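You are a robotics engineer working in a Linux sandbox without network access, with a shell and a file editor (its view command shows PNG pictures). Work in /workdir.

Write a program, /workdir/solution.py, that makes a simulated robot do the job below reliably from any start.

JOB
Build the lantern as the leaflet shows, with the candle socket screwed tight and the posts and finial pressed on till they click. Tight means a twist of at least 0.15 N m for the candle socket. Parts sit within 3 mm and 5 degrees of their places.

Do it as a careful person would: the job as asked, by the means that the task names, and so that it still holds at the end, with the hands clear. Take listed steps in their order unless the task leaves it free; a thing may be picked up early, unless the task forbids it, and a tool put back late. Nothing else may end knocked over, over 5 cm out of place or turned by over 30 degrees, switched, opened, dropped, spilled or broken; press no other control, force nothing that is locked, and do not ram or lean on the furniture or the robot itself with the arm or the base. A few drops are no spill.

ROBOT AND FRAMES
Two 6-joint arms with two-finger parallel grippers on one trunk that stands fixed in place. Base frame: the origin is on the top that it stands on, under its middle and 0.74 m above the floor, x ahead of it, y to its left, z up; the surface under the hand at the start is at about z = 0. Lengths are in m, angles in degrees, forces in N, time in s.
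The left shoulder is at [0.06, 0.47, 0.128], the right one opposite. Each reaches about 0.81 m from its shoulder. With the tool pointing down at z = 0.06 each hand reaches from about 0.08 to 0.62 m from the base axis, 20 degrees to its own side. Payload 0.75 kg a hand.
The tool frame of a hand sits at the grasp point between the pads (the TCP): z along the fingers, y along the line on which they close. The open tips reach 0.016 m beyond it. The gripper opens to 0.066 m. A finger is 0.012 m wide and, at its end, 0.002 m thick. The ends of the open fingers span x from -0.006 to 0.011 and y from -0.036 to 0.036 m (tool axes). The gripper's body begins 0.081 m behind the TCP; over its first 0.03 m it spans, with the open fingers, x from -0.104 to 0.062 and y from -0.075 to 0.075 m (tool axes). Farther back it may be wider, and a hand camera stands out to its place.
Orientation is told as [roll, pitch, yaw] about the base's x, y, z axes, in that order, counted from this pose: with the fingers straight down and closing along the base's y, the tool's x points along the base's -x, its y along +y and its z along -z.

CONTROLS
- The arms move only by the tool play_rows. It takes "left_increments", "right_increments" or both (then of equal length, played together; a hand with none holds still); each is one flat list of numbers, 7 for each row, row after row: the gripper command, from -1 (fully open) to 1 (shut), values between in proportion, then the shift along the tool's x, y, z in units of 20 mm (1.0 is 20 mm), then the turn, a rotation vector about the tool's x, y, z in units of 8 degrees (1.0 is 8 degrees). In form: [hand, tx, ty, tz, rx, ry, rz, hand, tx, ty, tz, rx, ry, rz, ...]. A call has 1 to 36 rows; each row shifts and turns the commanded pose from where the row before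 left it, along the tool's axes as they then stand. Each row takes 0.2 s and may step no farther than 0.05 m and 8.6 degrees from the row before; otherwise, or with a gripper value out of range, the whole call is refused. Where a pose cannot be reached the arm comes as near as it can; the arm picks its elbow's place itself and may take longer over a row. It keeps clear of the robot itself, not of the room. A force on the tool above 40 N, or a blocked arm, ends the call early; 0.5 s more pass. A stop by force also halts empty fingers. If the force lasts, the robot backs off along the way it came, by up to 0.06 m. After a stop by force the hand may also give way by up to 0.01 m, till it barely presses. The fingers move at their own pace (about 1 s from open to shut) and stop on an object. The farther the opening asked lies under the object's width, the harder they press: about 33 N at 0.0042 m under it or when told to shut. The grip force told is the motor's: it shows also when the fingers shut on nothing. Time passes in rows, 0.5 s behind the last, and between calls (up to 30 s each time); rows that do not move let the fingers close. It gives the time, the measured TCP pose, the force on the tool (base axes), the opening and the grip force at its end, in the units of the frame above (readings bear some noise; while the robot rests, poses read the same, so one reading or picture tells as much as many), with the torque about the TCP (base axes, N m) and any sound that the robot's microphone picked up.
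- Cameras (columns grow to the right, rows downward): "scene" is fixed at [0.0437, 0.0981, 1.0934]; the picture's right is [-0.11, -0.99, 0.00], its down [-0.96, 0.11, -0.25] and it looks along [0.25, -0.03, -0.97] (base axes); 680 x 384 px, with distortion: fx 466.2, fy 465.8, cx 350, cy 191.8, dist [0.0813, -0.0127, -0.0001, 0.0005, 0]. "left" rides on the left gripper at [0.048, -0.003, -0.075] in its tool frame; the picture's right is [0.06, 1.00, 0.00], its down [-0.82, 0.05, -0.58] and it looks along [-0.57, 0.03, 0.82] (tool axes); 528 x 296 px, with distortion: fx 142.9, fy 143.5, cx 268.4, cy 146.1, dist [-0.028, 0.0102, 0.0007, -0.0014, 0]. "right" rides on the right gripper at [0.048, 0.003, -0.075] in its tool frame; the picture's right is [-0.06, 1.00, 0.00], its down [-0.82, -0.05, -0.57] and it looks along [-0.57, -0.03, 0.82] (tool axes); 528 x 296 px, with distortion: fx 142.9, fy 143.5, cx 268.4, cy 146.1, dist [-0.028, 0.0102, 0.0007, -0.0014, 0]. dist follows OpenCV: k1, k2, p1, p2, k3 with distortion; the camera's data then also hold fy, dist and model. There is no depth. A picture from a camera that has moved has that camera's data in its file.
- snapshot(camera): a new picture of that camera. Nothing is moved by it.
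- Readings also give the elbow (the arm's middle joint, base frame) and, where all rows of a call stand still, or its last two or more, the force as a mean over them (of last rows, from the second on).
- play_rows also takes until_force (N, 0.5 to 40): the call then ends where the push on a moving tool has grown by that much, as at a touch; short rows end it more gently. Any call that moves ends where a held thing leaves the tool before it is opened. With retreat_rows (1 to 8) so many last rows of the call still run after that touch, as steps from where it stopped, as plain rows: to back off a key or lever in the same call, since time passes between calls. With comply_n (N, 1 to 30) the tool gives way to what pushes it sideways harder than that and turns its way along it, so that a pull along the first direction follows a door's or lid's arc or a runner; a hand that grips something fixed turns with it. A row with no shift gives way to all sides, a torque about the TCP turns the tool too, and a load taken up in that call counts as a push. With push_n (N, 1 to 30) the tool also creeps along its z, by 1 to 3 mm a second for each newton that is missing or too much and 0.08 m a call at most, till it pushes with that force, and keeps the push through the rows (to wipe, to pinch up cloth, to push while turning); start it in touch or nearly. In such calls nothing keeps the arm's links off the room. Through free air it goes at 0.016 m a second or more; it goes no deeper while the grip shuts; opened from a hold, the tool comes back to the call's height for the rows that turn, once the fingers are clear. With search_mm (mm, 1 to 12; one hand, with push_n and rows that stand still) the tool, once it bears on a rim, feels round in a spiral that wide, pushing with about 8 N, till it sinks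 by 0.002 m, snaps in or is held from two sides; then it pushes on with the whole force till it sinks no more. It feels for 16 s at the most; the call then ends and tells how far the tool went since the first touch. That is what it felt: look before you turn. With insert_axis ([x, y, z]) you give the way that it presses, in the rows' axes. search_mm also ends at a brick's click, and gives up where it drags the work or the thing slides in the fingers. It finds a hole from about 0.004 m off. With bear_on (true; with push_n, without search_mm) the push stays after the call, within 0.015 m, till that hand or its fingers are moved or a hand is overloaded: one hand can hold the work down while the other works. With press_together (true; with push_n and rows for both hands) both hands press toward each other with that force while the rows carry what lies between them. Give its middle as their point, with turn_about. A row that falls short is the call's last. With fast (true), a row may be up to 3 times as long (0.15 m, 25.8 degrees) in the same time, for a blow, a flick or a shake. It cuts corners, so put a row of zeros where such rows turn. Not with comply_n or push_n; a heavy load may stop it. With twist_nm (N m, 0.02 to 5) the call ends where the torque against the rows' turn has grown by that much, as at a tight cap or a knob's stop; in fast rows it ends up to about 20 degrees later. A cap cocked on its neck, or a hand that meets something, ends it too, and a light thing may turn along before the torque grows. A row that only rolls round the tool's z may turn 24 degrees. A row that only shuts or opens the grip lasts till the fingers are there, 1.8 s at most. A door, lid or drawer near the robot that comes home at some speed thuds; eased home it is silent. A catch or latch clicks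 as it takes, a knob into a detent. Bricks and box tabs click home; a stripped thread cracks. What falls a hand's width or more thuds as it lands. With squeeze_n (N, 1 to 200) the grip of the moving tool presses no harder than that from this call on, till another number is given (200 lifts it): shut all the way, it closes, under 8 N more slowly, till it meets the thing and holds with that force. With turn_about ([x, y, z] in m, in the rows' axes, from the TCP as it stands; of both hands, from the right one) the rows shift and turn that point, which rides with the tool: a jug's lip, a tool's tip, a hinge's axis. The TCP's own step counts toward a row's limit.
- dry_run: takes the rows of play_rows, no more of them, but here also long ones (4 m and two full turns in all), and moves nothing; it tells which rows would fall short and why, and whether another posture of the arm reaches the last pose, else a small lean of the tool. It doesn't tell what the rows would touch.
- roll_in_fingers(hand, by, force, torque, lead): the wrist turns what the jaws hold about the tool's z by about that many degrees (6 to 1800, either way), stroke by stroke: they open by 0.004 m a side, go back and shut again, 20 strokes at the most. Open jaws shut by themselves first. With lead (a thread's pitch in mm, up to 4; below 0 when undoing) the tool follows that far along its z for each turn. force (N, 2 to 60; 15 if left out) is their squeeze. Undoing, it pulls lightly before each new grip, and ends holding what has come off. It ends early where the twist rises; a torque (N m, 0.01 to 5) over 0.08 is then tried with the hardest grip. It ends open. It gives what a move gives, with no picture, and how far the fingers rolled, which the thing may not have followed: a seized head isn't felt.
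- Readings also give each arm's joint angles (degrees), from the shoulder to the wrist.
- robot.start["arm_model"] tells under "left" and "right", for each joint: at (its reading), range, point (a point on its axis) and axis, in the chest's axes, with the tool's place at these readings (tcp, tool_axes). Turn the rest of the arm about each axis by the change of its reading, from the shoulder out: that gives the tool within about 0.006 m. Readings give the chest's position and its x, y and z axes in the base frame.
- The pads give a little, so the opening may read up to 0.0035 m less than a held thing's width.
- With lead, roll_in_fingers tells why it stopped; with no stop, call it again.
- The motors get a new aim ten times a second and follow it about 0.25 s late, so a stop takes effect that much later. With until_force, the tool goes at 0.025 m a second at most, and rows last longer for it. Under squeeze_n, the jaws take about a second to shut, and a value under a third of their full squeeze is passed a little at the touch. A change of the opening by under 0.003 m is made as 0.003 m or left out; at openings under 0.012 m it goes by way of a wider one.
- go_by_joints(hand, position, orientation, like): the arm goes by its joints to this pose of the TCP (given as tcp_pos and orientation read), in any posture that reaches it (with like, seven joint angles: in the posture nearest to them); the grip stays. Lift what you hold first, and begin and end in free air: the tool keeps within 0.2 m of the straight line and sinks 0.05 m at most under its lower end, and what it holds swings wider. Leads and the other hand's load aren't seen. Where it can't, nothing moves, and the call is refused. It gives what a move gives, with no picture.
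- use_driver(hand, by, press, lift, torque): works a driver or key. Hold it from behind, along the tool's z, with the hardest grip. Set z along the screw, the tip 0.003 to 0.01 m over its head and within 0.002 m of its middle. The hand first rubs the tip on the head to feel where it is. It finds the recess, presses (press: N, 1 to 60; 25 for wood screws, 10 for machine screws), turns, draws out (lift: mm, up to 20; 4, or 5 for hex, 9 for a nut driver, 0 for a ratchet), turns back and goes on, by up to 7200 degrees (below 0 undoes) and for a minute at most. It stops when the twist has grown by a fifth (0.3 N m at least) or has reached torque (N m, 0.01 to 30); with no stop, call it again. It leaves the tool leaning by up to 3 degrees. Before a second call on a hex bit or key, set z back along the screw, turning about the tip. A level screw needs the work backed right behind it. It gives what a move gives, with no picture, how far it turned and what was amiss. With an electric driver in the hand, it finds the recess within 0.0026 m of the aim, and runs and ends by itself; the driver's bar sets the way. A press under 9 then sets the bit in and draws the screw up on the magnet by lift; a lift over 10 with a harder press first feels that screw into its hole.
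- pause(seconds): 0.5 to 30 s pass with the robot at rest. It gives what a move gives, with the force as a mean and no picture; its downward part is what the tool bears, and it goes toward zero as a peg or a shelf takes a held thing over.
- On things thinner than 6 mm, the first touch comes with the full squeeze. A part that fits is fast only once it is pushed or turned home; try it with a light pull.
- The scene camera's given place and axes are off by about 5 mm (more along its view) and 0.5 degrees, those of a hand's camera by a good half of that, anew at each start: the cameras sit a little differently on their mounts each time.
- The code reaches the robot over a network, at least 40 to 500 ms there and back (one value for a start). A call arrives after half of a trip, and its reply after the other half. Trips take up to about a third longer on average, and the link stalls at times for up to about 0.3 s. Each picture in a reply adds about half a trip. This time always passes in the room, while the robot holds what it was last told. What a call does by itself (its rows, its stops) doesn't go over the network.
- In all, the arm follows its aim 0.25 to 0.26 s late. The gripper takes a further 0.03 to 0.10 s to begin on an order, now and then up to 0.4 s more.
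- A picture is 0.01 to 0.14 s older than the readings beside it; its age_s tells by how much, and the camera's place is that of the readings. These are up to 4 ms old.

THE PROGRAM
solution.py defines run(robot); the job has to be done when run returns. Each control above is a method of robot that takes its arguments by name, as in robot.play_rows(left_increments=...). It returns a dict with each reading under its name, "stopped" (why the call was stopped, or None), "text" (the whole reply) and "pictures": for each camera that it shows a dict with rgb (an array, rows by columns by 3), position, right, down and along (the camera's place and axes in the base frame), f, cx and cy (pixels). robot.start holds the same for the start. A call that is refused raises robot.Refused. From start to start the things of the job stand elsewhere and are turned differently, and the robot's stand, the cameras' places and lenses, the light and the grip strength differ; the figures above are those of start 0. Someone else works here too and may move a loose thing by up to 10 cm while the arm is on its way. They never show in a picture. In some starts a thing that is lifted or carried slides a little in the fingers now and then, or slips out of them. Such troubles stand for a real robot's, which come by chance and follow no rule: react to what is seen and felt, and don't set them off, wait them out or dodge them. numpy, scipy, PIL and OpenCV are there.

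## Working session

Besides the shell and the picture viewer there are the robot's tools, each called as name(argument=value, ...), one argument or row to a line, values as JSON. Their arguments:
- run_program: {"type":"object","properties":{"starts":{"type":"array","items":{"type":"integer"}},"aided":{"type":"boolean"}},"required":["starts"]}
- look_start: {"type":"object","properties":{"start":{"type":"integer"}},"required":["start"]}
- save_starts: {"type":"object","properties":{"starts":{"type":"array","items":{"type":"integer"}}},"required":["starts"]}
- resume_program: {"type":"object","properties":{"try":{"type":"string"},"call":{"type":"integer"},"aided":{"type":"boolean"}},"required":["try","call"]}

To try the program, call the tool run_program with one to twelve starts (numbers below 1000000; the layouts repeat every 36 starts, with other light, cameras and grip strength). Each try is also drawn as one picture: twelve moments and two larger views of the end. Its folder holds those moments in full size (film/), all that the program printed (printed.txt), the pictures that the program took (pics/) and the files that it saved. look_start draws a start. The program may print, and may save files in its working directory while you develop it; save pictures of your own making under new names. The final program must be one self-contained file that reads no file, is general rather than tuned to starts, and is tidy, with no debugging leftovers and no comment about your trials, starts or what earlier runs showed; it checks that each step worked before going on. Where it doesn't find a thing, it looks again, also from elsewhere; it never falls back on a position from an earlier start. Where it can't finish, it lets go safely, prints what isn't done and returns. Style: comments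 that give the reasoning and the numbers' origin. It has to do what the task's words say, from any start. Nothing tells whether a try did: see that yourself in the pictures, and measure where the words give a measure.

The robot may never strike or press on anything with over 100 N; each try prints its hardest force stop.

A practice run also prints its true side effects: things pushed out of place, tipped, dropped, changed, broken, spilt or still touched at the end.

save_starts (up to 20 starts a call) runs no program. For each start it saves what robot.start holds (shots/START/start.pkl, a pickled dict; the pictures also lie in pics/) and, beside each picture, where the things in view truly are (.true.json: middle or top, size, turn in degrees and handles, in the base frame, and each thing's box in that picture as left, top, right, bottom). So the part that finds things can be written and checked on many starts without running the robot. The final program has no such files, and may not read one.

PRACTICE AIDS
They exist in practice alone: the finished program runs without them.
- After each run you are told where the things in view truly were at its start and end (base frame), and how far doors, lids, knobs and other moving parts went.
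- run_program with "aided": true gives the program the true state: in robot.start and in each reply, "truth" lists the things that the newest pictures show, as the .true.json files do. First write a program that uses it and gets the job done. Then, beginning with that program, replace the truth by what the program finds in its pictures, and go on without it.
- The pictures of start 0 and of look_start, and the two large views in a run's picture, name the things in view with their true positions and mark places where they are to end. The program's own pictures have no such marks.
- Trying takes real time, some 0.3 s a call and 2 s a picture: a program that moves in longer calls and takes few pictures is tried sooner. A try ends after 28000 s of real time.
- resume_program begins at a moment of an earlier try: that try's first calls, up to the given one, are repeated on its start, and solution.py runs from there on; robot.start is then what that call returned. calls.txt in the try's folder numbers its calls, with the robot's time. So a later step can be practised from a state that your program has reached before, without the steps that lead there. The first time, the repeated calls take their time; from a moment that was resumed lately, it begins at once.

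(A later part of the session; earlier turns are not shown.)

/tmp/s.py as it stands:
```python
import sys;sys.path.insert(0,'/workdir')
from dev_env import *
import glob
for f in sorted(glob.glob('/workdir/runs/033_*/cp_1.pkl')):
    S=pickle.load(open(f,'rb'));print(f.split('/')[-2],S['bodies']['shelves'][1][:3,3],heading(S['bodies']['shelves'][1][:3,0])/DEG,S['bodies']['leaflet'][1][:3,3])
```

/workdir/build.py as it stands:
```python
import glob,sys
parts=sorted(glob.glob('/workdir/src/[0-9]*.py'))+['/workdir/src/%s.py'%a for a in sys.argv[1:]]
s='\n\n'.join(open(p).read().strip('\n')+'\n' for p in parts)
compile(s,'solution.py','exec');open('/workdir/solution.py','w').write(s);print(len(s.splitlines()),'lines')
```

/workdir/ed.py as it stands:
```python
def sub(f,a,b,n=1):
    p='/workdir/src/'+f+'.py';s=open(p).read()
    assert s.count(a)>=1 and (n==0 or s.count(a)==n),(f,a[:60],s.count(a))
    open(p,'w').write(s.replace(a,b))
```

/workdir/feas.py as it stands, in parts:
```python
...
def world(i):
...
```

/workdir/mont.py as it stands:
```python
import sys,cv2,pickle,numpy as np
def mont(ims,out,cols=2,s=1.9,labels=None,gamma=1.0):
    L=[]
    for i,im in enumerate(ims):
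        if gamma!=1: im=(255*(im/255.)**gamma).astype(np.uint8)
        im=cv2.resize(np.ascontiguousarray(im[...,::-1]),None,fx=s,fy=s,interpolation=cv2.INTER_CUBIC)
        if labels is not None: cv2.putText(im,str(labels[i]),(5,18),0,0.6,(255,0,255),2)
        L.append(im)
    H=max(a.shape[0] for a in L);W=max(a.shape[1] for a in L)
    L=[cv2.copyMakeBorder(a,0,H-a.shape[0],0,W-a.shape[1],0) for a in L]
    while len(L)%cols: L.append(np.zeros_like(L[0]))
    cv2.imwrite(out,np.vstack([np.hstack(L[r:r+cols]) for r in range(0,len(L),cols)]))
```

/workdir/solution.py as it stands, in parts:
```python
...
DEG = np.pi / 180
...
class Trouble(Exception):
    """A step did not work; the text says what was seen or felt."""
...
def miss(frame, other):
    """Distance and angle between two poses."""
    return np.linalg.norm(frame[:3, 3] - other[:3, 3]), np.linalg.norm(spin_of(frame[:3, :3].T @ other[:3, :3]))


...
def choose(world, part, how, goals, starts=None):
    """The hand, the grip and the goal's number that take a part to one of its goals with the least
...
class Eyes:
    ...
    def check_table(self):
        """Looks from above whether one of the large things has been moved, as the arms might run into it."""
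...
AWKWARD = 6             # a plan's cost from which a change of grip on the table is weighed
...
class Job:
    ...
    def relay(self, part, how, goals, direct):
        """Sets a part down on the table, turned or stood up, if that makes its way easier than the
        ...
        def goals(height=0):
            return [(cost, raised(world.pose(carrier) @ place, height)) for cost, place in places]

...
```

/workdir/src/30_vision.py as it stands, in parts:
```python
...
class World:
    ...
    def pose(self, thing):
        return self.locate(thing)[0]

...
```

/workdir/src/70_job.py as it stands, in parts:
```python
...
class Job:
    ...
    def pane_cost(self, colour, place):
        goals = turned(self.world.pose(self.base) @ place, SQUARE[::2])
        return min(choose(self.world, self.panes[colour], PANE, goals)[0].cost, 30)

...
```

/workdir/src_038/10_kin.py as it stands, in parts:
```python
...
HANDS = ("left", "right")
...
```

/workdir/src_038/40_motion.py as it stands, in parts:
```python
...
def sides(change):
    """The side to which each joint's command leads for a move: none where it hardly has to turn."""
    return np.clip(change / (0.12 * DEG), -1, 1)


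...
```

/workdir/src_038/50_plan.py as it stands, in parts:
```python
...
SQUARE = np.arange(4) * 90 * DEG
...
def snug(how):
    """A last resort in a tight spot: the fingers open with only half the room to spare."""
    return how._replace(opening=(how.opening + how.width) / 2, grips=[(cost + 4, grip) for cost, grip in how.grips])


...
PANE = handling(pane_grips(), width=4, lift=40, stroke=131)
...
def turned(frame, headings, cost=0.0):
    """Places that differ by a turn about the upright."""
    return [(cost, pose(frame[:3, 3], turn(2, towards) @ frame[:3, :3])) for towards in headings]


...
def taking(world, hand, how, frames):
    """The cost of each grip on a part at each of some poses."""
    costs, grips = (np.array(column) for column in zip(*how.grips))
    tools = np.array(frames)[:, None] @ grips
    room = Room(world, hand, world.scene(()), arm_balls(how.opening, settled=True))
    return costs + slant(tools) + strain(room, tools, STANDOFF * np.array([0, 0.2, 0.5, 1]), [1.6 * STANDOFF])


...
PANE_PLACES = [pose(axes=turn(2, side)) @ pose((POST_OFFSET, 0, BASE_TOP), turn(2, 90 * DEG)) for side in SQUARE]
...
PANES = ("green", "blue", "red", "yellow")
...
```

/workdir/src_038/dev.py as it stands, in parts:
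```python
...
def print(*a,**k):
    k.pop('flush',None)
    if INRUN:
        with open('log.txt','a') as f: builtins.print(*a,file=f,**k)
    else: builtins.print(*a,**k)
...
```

View /workdir/v/a.png

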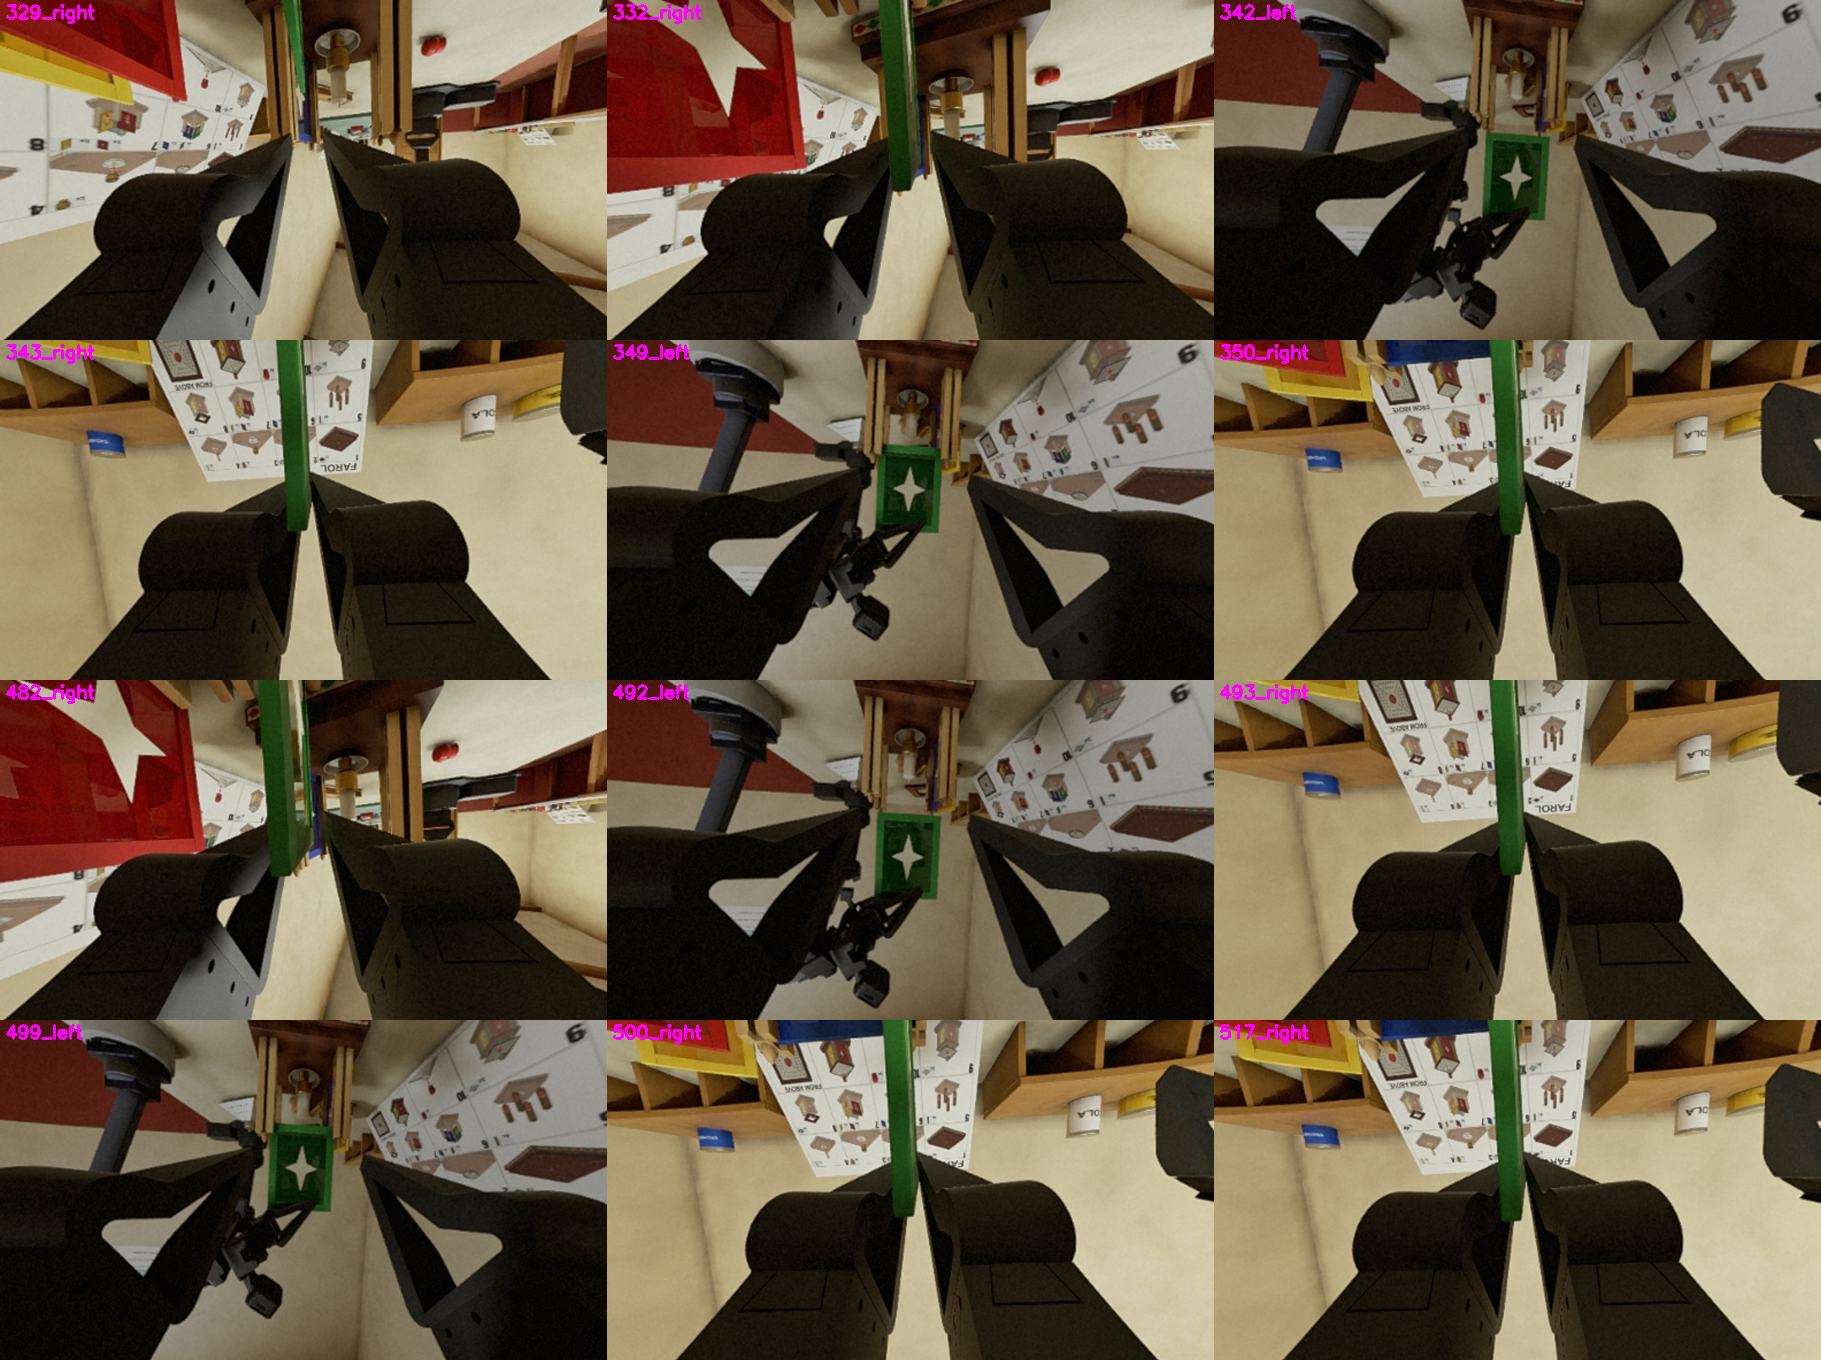

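```bash
cd /workdir; export OMP_NUM_THREADS=1 OPENBLAS_NUM_THREADS=1; cp -r src src_039; sed -n 17,55p src/70_job.py; grep -n "^def miss" -A6 src/*.py; grep -n "def bars" -A6 src/*.py; grep -n "rests" src/2*.py src/3*.py | head; grep -n "^import\|^from" src/*.py; cat mock.py | head -40
```

```text
class Job:
    def __init__(self, robot):
        self.world = world = World(robot.start)
        upright, square, anyhow = (np.eye(4), 0), (np.eye(4), 90 * DEG), 360 * DEG
        self.base = world.add("base", base_shape(), square)
        self.dish = world.add("dish", dish_shape(), upright, turned=True, wobble=1.5)
        self.socket = world.add("socket", socket_shape(), (tipped(90, 14.4, 19), anyhow), upright,
                                falls=[(tipped(74, 13.8, 19), anyhow), (tipped(180, 38.5), 0)], turned=True)
        self.candle = world.add("candle", candle_shape(), upright, (tipped(90, 9.8, 28), anyhow), turned=True)
        self.frame = world.add("frame", frame_shape(), square, wobble=1.5)
        self.roof = world.add("roof", roof_shape(), square, turned=True, wobble=0.7)
        self.finial = world.add("finial", finial_shape(), (tipped(82, 13, 17), anyhow), upright,
                                falls=[(tipped(110, 14, 17), anyhow)], turned=True, wobble=1.5)
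        self.holder = world.add("holder", holder_shape(), (np.eye(4), 180 * DEG), rough=1)
        self.rack = world.add("rack", rack_shape(), (np.eye(4), anyhow), rough=1)
        self.shelves = world.add("shelves", shelves_shape(), upright, rough=FURNITURE)
        self.leaflet = world.add("leaflet", leaflet_shape(), (tipped(30, 0), 0), rough=FURNITURE)
        # A post that is lost may stay on its foot or lie, on the table or on its holder, or lean from one to the other.
        perches = ([(tipped(0, 14 + level), 90 * DEG) for level in (0, 24)]
                   + [(tipped(angle, height, 65), anyhow) for angle, height in ((90, 35.6), (82, 21), (98, 21))])
        self.posts = [world.add(f"post {count + 1}", post_shape(), (tipped(90, 11.6, 65), anyhow),
                                falls=perches, slender=True) for count in range(4)]
        self.panes = {colour: world.add(colour + " pane", pane_shape(colour), slender=True) for colour in PANES}
        # Both lean a little in their slots, and may stand off their middles.
        for post, slot in zip(self.posts, POST_SLOTS):
            world.put(post, pose((slot, 0, 24 * MM)), doubt(0.6, 0.5, 1, 0.3), self.holder)
        for pane, slot in zip(self.panes.values(), PANE_SLOTS):
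            world.put(pane, pose((0, slot, 8 * MM)), doubt(1, 1, 0.5, 0.3) * (1.5, 0.6, 1, 1.3, 0.2, 1), self.rack)
        self.arms = Arms(robot, world)
        self.eyes = Eyes(world, self.arms, self.base, [self.base, self.rack, self.holder, self.frame, self.roof,
                                                       self.finial, self.socket, self.dish, self.candle])
        self.held = None        # the handling and the grip of the part that is in a hand
        self.ends = []          # where that part came from and where it goes, as (carrier, pose) pairs
        self.pressed = None     # the part that was last pressed home
        self.trusted = set()    # things that seemed gone in this step, and were then found in their places
        self.sides = {}         # each pane's place

    # ------------------------------------------------------------------------------ taking

src/10_kin.py:97:def miss(frame, other):
src/10_kin.py-98-    """Distance and angle between two poses."""
src/10_kin.py-99-    return np.linalg.norm(frame[:3, 3] - other[:3, 3]), np.linalg.norm(spin_of(frame[:3, :3].T @ other[:3, :3]))
src/10_kin.py-100-
src/10_kin.py-101-
src/10_kin.py-102-def lever(offset):
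src/10_kin.py-103-    """Turns the twist of a frame into that of a point fixed to it at this offset."""
src/30_vision.py:379:    def bars(self, hand, joints):
src/30_vision.py-380-        """Which of some rows of joints lie near those to which the arm would not go."""
src/30_vision.py-381-        apart = np.abs(joints[..., None, :] - np.reshape(self.barred[hand], (-1, 6))).max(axis=-1)
src/30_vision.py-382-        return (apart < 12 * DEG).any(axis=-1)
src/30_vision.py-383-
src/30_vision.py-384-    def links(self, hand, joints):
src/30_vision.py-385-        return self.footing(hand) @ links(hand, joints + self.state[self.offset[hand]])
src/30_vision.py:203:    def __init__(self, name, shape, block, rests, falls=(), turned=False, slender=False, wobble=0.15, rough=0):
src/30_vision.py:205:        self.rests = rests      # the poses in which it can lie, each with the turn after which it repeats
src/30_vision.py:277:    def add(self, name, shape, *rests, **traits):
src/30_vision.py:278:        self.bodies[name] = Body(name, shape, self.grow(np.zeros(6)), rests, **traits)
src/10_kin.py:10:import collections
src/10_kin.py:11:import contextlib
src/10_kin.py:12:import copy
src/10_kin.py:13:import functools
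src/10_kin.py:14:import itertools
src/10_kin.py:16:import cv2
src/10_kin.py:17:import numpy as np
src/10_kin.py:18:from scipy.spatial import ConvexHull
src/10_kin.py:19:from scipy.spatial.transform import Rotation
src/dev.py:2:import pickle, os, time, json, builtins, traceback
src/probe.py:1:import pickle, os
# kinematic dry run of the whole job on true layouts: python3 mock.py 0 1 2
from dev_env import *
import feas,traceback
lean=lambda T:int(round(np.arccos(np.clip(-T[2,2],-1,1))/DEG*(1 if T[2,0]<=1e-6 else -1)))
class Mock:
    class Refused(Exception): pass
    def __init__(s,i):
        s.start=start(i);s.cmd={h:read_pose(s.start,h) for h in HANDS};s.q={h:solve(h,s.cmd[h]) for h in HANDS};s.w={h:OPEN for h in HANDS};s.t=0;s.turn=0;s.calls=0;s.gap=1
    def play_rows(s,**k):
        h='left' if 'left_increments' in k else 'right';rows=np.reshape(k[h+'_increments'],(-1,7));assert 1<=len(rows)<=36;stopped=None
        for r in rows:
            assert np.linalg.norm(r[1:4])*.02<=.05 and np.linalg.norm(r[4:])*8<=(24 if not r[1:6].any() else 8.6)
            s.cmd[h]=s.cmd[h]@pose(r[1:4]*.02,spin(r[4:]*8*DEG));q=solve(h,s.cmd[h]);d=q-s.q[h];s.q[h]+=np.sign(d)*np.maximum(abs(d)-lag(q),0)
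            s.t+=.3 if 'twist_nm' in k else max(.2,np.linalg.norm(r[1:4])*.02/.025) if 'until_force' in k else .2
            if 'twist_nm' in k:
                s.turn+=r[6]*8
                if s.turn>1080: stopped='grew';s.cmd[h]=forward(h,s.q[h]);break
        s.t+=1.1;s.calls+=1
        s.w[h]=OPEN*(1-rows[-1,0])/2 or s.how.width-1.5*MM
        out=dict(stopped=stopped,heard='snap',time=s.t)
        for g in HANDS:
            T=forward(g,s.q[g]);out[g+'_tcp_pos']=T[:3,3];out[g+'_orientation']=Rotation.from_matrix(T[:3,:3]@FINGERS_DOWN).as_euler('xyz',degrees=True);out[g+'_width']=s.w[g]
        return out
def look(self,hands,*bodies,**k):
    self.arms.robot.t+=.5;self.confirmed.update(dict.fromkeys(bodies,1));return {b:1. for b in bodies if b is not None and not b.fast}
Eyes.look=look;Eyes.check_table=lambda s:None;Eyes.see_fingers=lambda s,p:None
def overlook(self,*a):
    W=self.arms.robot.W
    for k,b in W.bodies.items():
        if k in self.world.bodies: self.world.put(self.world.bodies[k],W.pose(b),doubt(1,0,1,0))
Eyes.overlook=overlook
_ap=Job.approach
def ap(self,part,how,hand,grip): self.arms.robot.how=how;return _ap(self,part,how,hand,grip)
Job.approach=ap
_tk=Job.take
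def tk(self,part,how,plan): OUT.append('%s:%s%d(%.0f)'%(part.name[:3],plan.hand[0],lean(self.world.pose(part)@plan.grip),plan.cost));return _tk(self,part,how,plan)
Job.take=tk
_sd=Job.set_down
def sd(self,part,how,carrier,place): OUT[-1]+='%d%s'%(lean(self.world.pose(carrier)@place@inverse(part.local)),'' if carrier else 'R');return _sd(self,part,how,carrier,place)
Job.set_down=sd
```

```bash
cd /workdir; python3 - <<'E'
import cv2,glob,os
from mont import mont
fs=sorted(glob.glob("runs/040_start420/pics/*.png"),key=lambda f:int(os.path.basename(f).split('_')[0]))
print([os.path.basename(f)[:-4] for f in fs[-110:]])
sel=fs[-96:-24:4][:18]
ims=[cv2.resize(cv2.imread(f),(528,296))[...,::-1] for f in sel]
mont(ims,"v/b.png",cols=4,s=0.9,labels=[os.path.basename(f)[:-4] for f in sel],gamma=0.8)
E
```

```text
['553_right', '554_left', '556_right', '557_left', '564_right', '565_left', '567_right', '568_left', '570_right', '571_left', '573_right', '574_left', '580_scene', '581_scene', '583_right', '584_left', '587_right', '588_left', '590_right', '591_left', '593_right', '594_left', '603_right', '604_left', '606_right', '607_left', '608_right', '609_left', '610_right', '611_left', '619_right', '620_left', '621_scene', '627_scene', '630_left', '631_scene', '634_left', '637_left', '640_scene', '642_scene', '644_right', '645_right', '649_left', '650_left', '653_left', '654_left', '658_left', '659_left', '662_left', '663_left', '667_right', '668_right', '671_left', '672_left', '675_right', '676_right', '680_scene', '681_scene', '684_left', '685_scene', '688_left', '691_left', '694_scene', '696_scene', '698_right', '699_right', '703_left', '704_left', '707_left', '708_left', '712_left', '713_left', '716_left', '717_left', '720_left', '725_left', '728_right', '729_right', '732_left',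 '733_left', '736_right', '737_right', '739_right', '740_right', '742_right', '743_scene', '744_scene', '745_right', '749_left', '753_scene', '755_scene', '759_left', '763_right', '765_right', '766_right', '770_left', '774_right', '776_right', '777_right', '782_left', '786_right', '788_right', '789_right', '791_right', '792_right', '795_left', '796_left', '799_left', '803_left', '804_scene']
```

View /workdir/v/b.png

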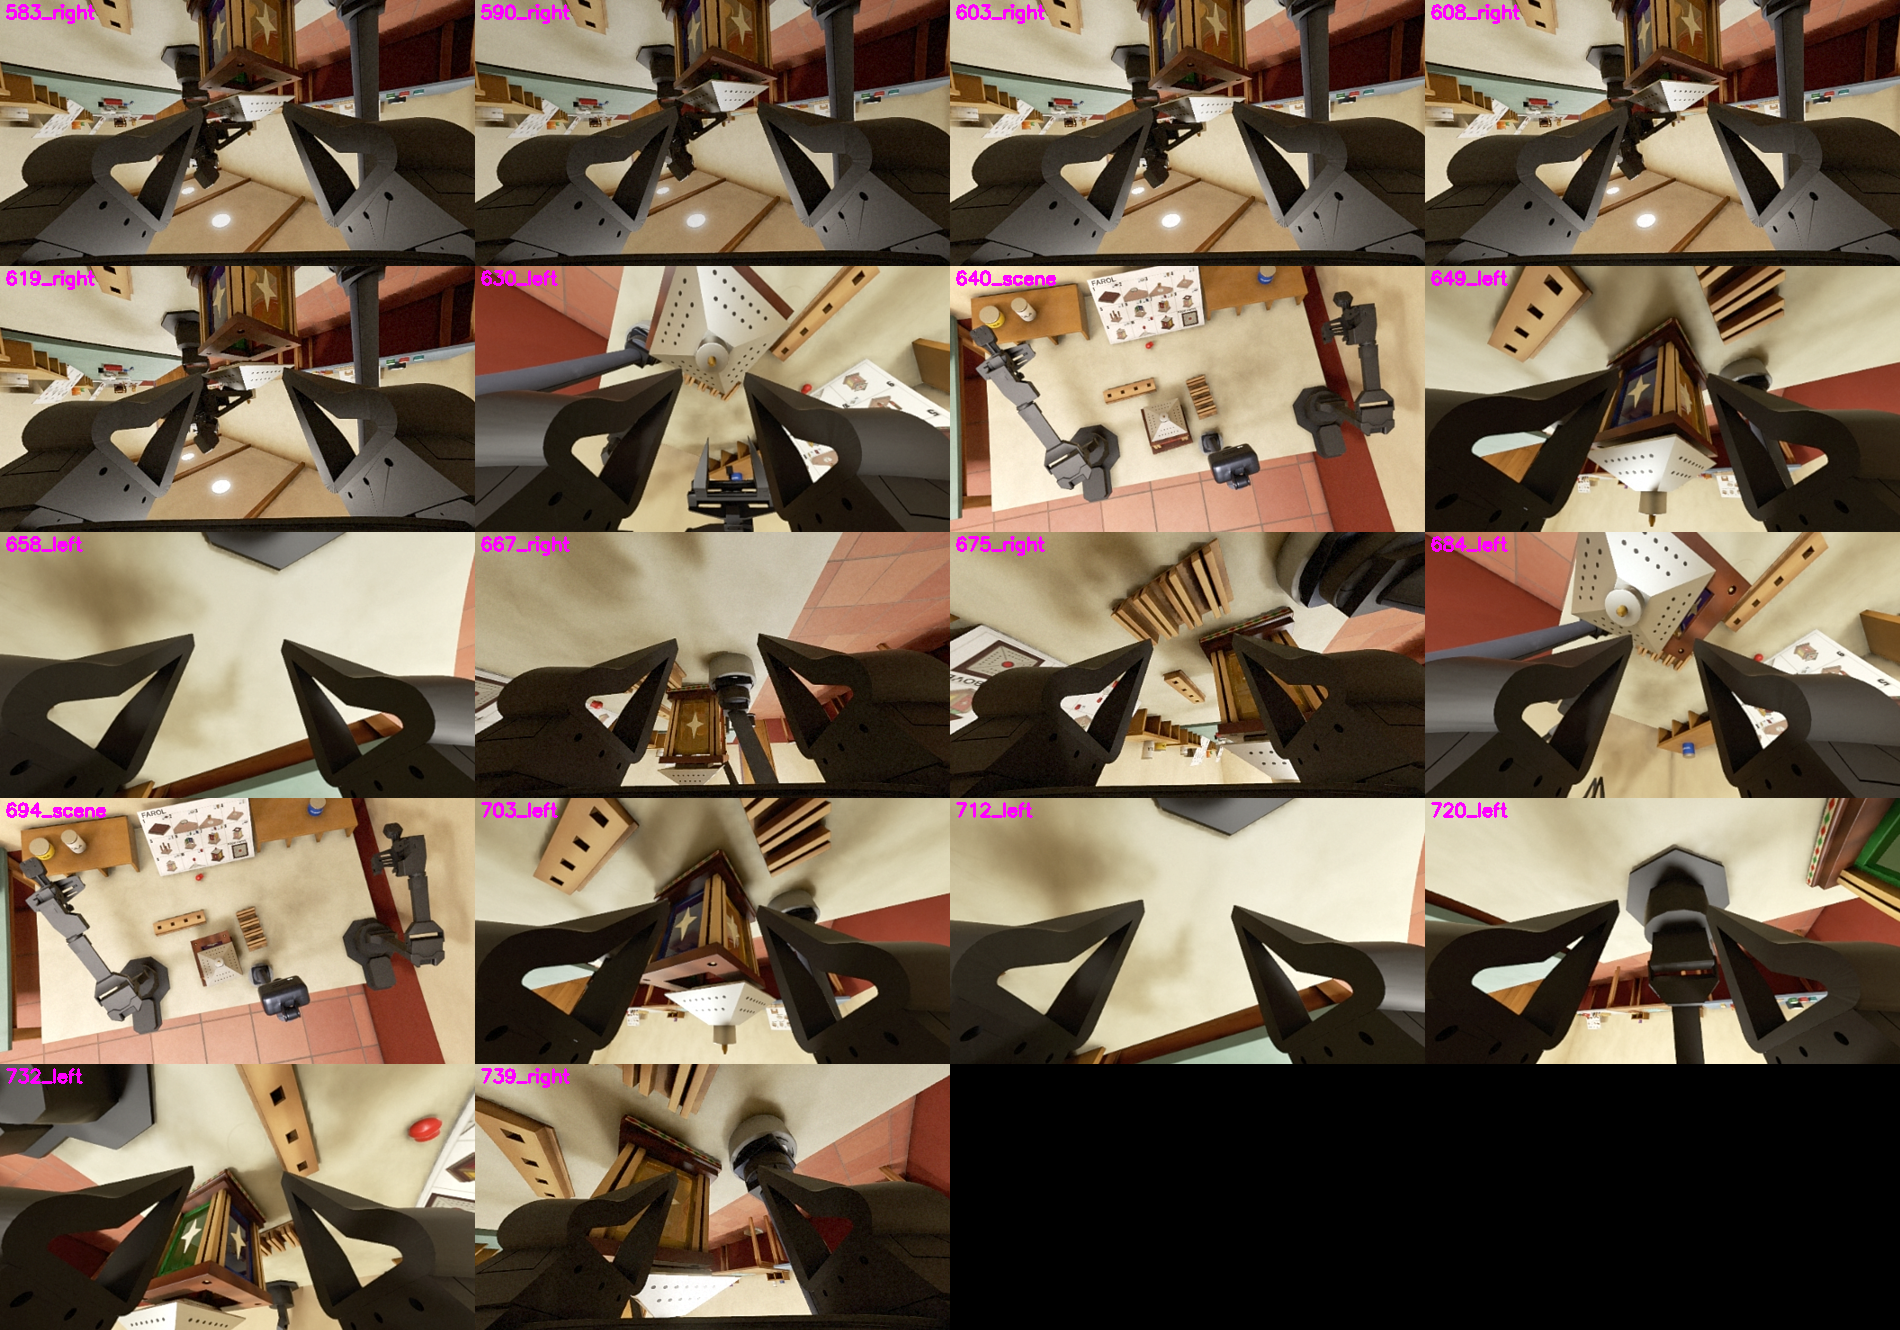

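```bash
cd /workdir; export OMP_NUM_THREADS=1 OPENBLAS_NUM_THREADS=1; python3 - <<'E'
from ed import sub
sub('70_job','''        self.sides = {}         # each pane's place
''','''        self.sides = {}         # each pane's place
        self.given_up = collections.defaultdict(list)   # the grips with which each part had to be put back
''')
sub('70_job','''        world, hand, how, (carrier, place) = self.world, part.parent, self.held[0], self.ends[0]
        try:
''','''        world, hand, how, (carrier, place) = self.world, part.parent, self.held[0], self.ends[0]
        self.given_up[part].append(self.held[1])
        try:
''')
sub('70_job','''    def bring(self, part, how, carrier, places):
''','''    def wary(self, part, how):
        """Makes the grips dearer that are like one given up, or each try would repeat the same plan.
        The leans lie 10 degrees apart, so 15 takes in the next one to either side."""
        def failures(grip):
            return sum(miss(grip, other)[1] < 15 * DEG for other in self.given_up[part])

        return how._replace(grips=[(cost + AWKWARD / 2 * failures(grip), grip) for cost, grip in how.grips])

    def bring(self, part, how, carrier, places):
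''')
sub('70_job','''            self.eyes.check_table()
            plan = choose(world, part, how, goals())[0]
            if plan.cost > AWKWARD and self.relay(part, how, goals(), plan):
''','''            self.eyes.check_table()
            how = self.wary(part, how)
            plan = choose(world, part, how, goals())[0]
            if plan.cost > AWKWARD and self.relay(part, how, goals(), plan):
''')
sub('70_job','TRIES = 7 ','TRIES = 9 ')
E
grep -n "how is \|how ==\|held\[0\] is" src/[1-7]*.py; python3 build.py; awk 'length>120' solution.py; diff solution.py solution_039.py; sed -n 40,70p mock.py; ls shots | tr '\n' ' ' | cut -c1-400
cat > mock2.py <<'E'
import re,sys
s=open('mock.py').read()
inj='''
_sd2=Job.set_down
def sd2(self,part,how,carrier,place):
    self.nf=getattr(self,'nf',0)
    if part.name.startswith('green') and carrier is self.base and self.nf<4:
        self.nf+=1; raise Trouble('injected')
    return _sd2(self,part,how,carrier,place)
Job.set_down=sd2
'''
s=s.replace("Job.set_down=sd\n","Job.set_down=sd\n"+inj,1)
exec(compile(s,'mock','exec'))
E
(timeout 80 python3 mock2.py 28 > f1.txt 2>&1 &  timeout 80 python3 mock.py 5 > f2.txt 2>&1; wait); cat f1.txt f2.txt | cut -c1-700
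```

```text
src/70_job.py:283:        if how is None:
2565 lines
2009c2009
< TRIES = 9               # for each step
---
> TRIES = 7               # for each step
2059d2058
<         self.given_up = collections.defaultdict(list)   # the grips with which each part had to be put back
2265d2263
<         self.given_up[part].append(self.held[1])
2297,2304d2294
<     def wary(self, part, how):
<         """Makes the grips dearer that are like one given up, or each try would repeat the same plan.
<         The leans lie 10 degrees apart, so 15 takes in the next one to either side."""
<         def failures(grip):
<             return sum(miss(grip, other)[1] < 15 * DEG for other in self.given_up[part])
< 
<         return how._replace(grips=[(cost + AWKWARD / 2 * failures(grip), grip) for cost, grip in how.grips])
< 
2314d2303
<             how = self.wary(part, how)
Job.set_down=sd
_sw=Job.sweep
def sw(self): r=_sw(self);OUT.append('sw%s%.0f'%(r[0][0],r[2]/DEG));return r
Job.sweep=sw
_lo=lookout
def lookout(*a,**k):
    r=_lo(*a,**k)
    if len(a)>3 and r[0]>5.5: OUT[-1]+='!L%.0f'%min(r[0],99)
    return r
_do=Job.draw_out
def do(self,part):
    a=self.world.pose(part);_do(self,part);d=miss(a,self.world.pose(part))[0]
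    if d>1e-3:
        w=self.world;OUT[-1]+='D%.0f/%.0f'%((a-w.pose(part))[0,3]/MM,gaps_to(w.scene((),[part,self.shelves]),self.eyes.marks(part)-12*MM*UP,.05).min()/MM)
Job.draw_out=do
if __name__=='__main__':
  for i in map(int,sys.argv[1:]):
    R=Mock(i);R.W=feas.world(i);OUT=[];t=time.time()
    try:
        job=Job(R)
        for name,step in job.steps():
            if not job.attempt(step): OUT.append('GAVE UP '+name);break
        job.finish()
    except Exception: traceback.print_exc()
    print(i,' '.join(OUT),'| %.0fs %d calls cpu %.0f'%(R.t,R.calls,time.time()-t),flush=True)
0 1 10 11 12 13 14 15 16 17 18 19 2 20 21 22 23 24 25 26 27 28 29 3 30 31 32 33 34 35 365 367 4 408 5 6 7 8 9 
  injected
  injected
  injected
  injected
28 dis:l12(1)12 soc:l-18(6)-18R soc:l-36(2)54 swr225 can:l20(0)20 pos:l40(1)40 pos:l30(1)30 pos:l20(0)20 pos:l0(0)0 blu:r40(1)40 gre:l50(11) gre:l50(11) gre:l50(11) gre:l50(11) gre:l50(11)50 red:r30(1)30 yel:r30(1)30 fra:r15(1)15 roo:r30(1)30 fin:l10(3)-72 | 911s 265 calls cpu 32
5 dis:l0(0)0 soc:l-27(2)63 swl225 can:l10(0)10 pos:l40(1)40 pos:l20(0)20 pos:l20(0)20 pos:l0(0)0 gre:l40(1)40 blu:l40(2)40 red:l50(3)50 yel:r50(3)50 fra:r35(2)D25/5035 roo:r50(2)50 fin:l-18(9)-18R fin:l-34(1)48 | 796s 232 calls cpu 26
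```

```bash
cd /workdir; export OMP_NUM_THREADS=1 OPENBLAS_NUM_THREADS=1; sed -i "s/self.nf+=1; raise Trouble('injected')/self.nf+=1; self.put_back(part); raise Trouble('injected')/" mock2.py
cat > t50.py <<'E'
import sys
s=open('mock.py').read()
inj='''
_fp=Job.fit_panes
def fp(self,pair):
    print({c:[round(self.pane_cost(c,p),1) for p in PANE_PLACES] for c in PANES if self.panes[c].parent is self.rack},flush=True)
    r=_fp(self,pair)
    print('sides',{c:[np.allclose(p,q) for q in PANE_PLACES].index(True) for c,p in self.sides.items()},flush=True)
Job.fit_panes=fp
_fit=Job.fit
def fit(self,part,how,carrier,places):
    if part.name.startswith('green'):
        print('green now',[round(self.pane_cost('green',p),1) for p in PANE_PLACES],flush=True)
        print('snug',[round(choose(self.world,part,snug(PANE),turned(self.world.pose(self.base)@p,SQUARE[::2]))[0].cost,1) for p in PANE_PLACES],flush=True)
        print('taking',{h:round(taking(self.world,h,PANE,[self.world.pose(part)]).min(),1) for h in HANDS},flush=True)
    return _fit(self,part,how,carrier,places)
Job.fit=fit
'''
s=s.replace("Job.set_down=sd\n","Job.set_down=sd\n"+inj,1)
exec(compile(s,'mock','exec'))
E
(timeout 60 python3 mock2.py 28 > f1.txt 2>&1 &  timeout 60 python3 t50.py 28 > f2.txt 2>&1; wait); cat f1.txt f2.txt | cut -c1-700; sed -n 18,29p src/50_plan.py
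```

```text
  injected
  injected
  injected
  injected
28 dis:l12(1)12 soc:l-18(6)-18R soc:l-36(2)54 swr225 can:l20(0)20 pos:l40(1)40 pos:l30(1)30 pos:l20(0)20 pos:l0(0)0 blu:r40(1)40 gre:l50(11)50 gre:r60(13)60 gre:l50(14)50 gre:r60(16)60 gre:l50(17)50 red:r30(1)30 yel:r30(1)30 fra:r15(1)15 roo:r30(1)30 fin:l10(3)-72 | 1042s 291 calls cpu 36
{'green': [np.float64(10.7), np.float64(0.7), np.float64(1.3), np.float64(1.3)], 'blue': [np.float64(13.0), np.float64(0.7), np.float64(1.3), np.float64(1.4)], 'red': [np.float64(12.9), np.float64(0.7), np.float64(1.3), np.float64(1.4)], 'yellow': [np.float64(12.9), np.float64(0.8), np.float64(1.3), np.float64(1.4)]}
green now [np.float64(10.7), np.float64(0.7), np.float64(1.3), np.float64(1.3)]
snug [np.float64(14.7), np.float64(5.0), np.float64(5.6), np.float64(5.9)]
taking {'left': np.float64(6.2), 'right': np.float64(0.0)}
sides {'red': 1, 'yellow': 2, 'blue': 3, 'green': 0}
{'red': [np.float64(12.9), np.float64(0.7), np.float64(1.3), np.float64(1.4)], 'yellow': [np.float64(12.9), np.float64(0.8), np.float64(1.3), np.float64(1.4)]}
sides {'red': 1, 'yellow': 2, 'blue': 3, 'green': 0}
28 dis:l12(1)12 soc:l-18(6)-18R soc:l-36(2)54 swr225 can:l20(0)20 pos:l40(1)40 pos:l30(1)30 pos:l20(0)20 pos:l0(0)0 blu:r40(1)40 gre:l50(11)50 red:r30(1)30 yel:r30(1)30 fra:r15(1)15 roo:r30(1)30 fin:l10(3)-72 | 859s 240 calls cpu 32
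            for towards in headings for lean in leans]


def pane_grips():
    """On the top border, best in its middle, where the pane hangs straight."""
    return sum((pinches((along, 0, 119), 11, SQUARE[::2], range(-40, 71, 10), abs(along) / 40)
                for along in (0, 14, -14, 26, -26)), [])


def frame_grips():
    """Across a bar, as deep as the table allows."""
    grips = []
```

```bash
cd /workdir; cp solution.py solution_041.py; python3 -c "import solution; print(solution.TRIES)"; grep -n "open(\|pickle\|truth" solution.py
```

```text
9
```

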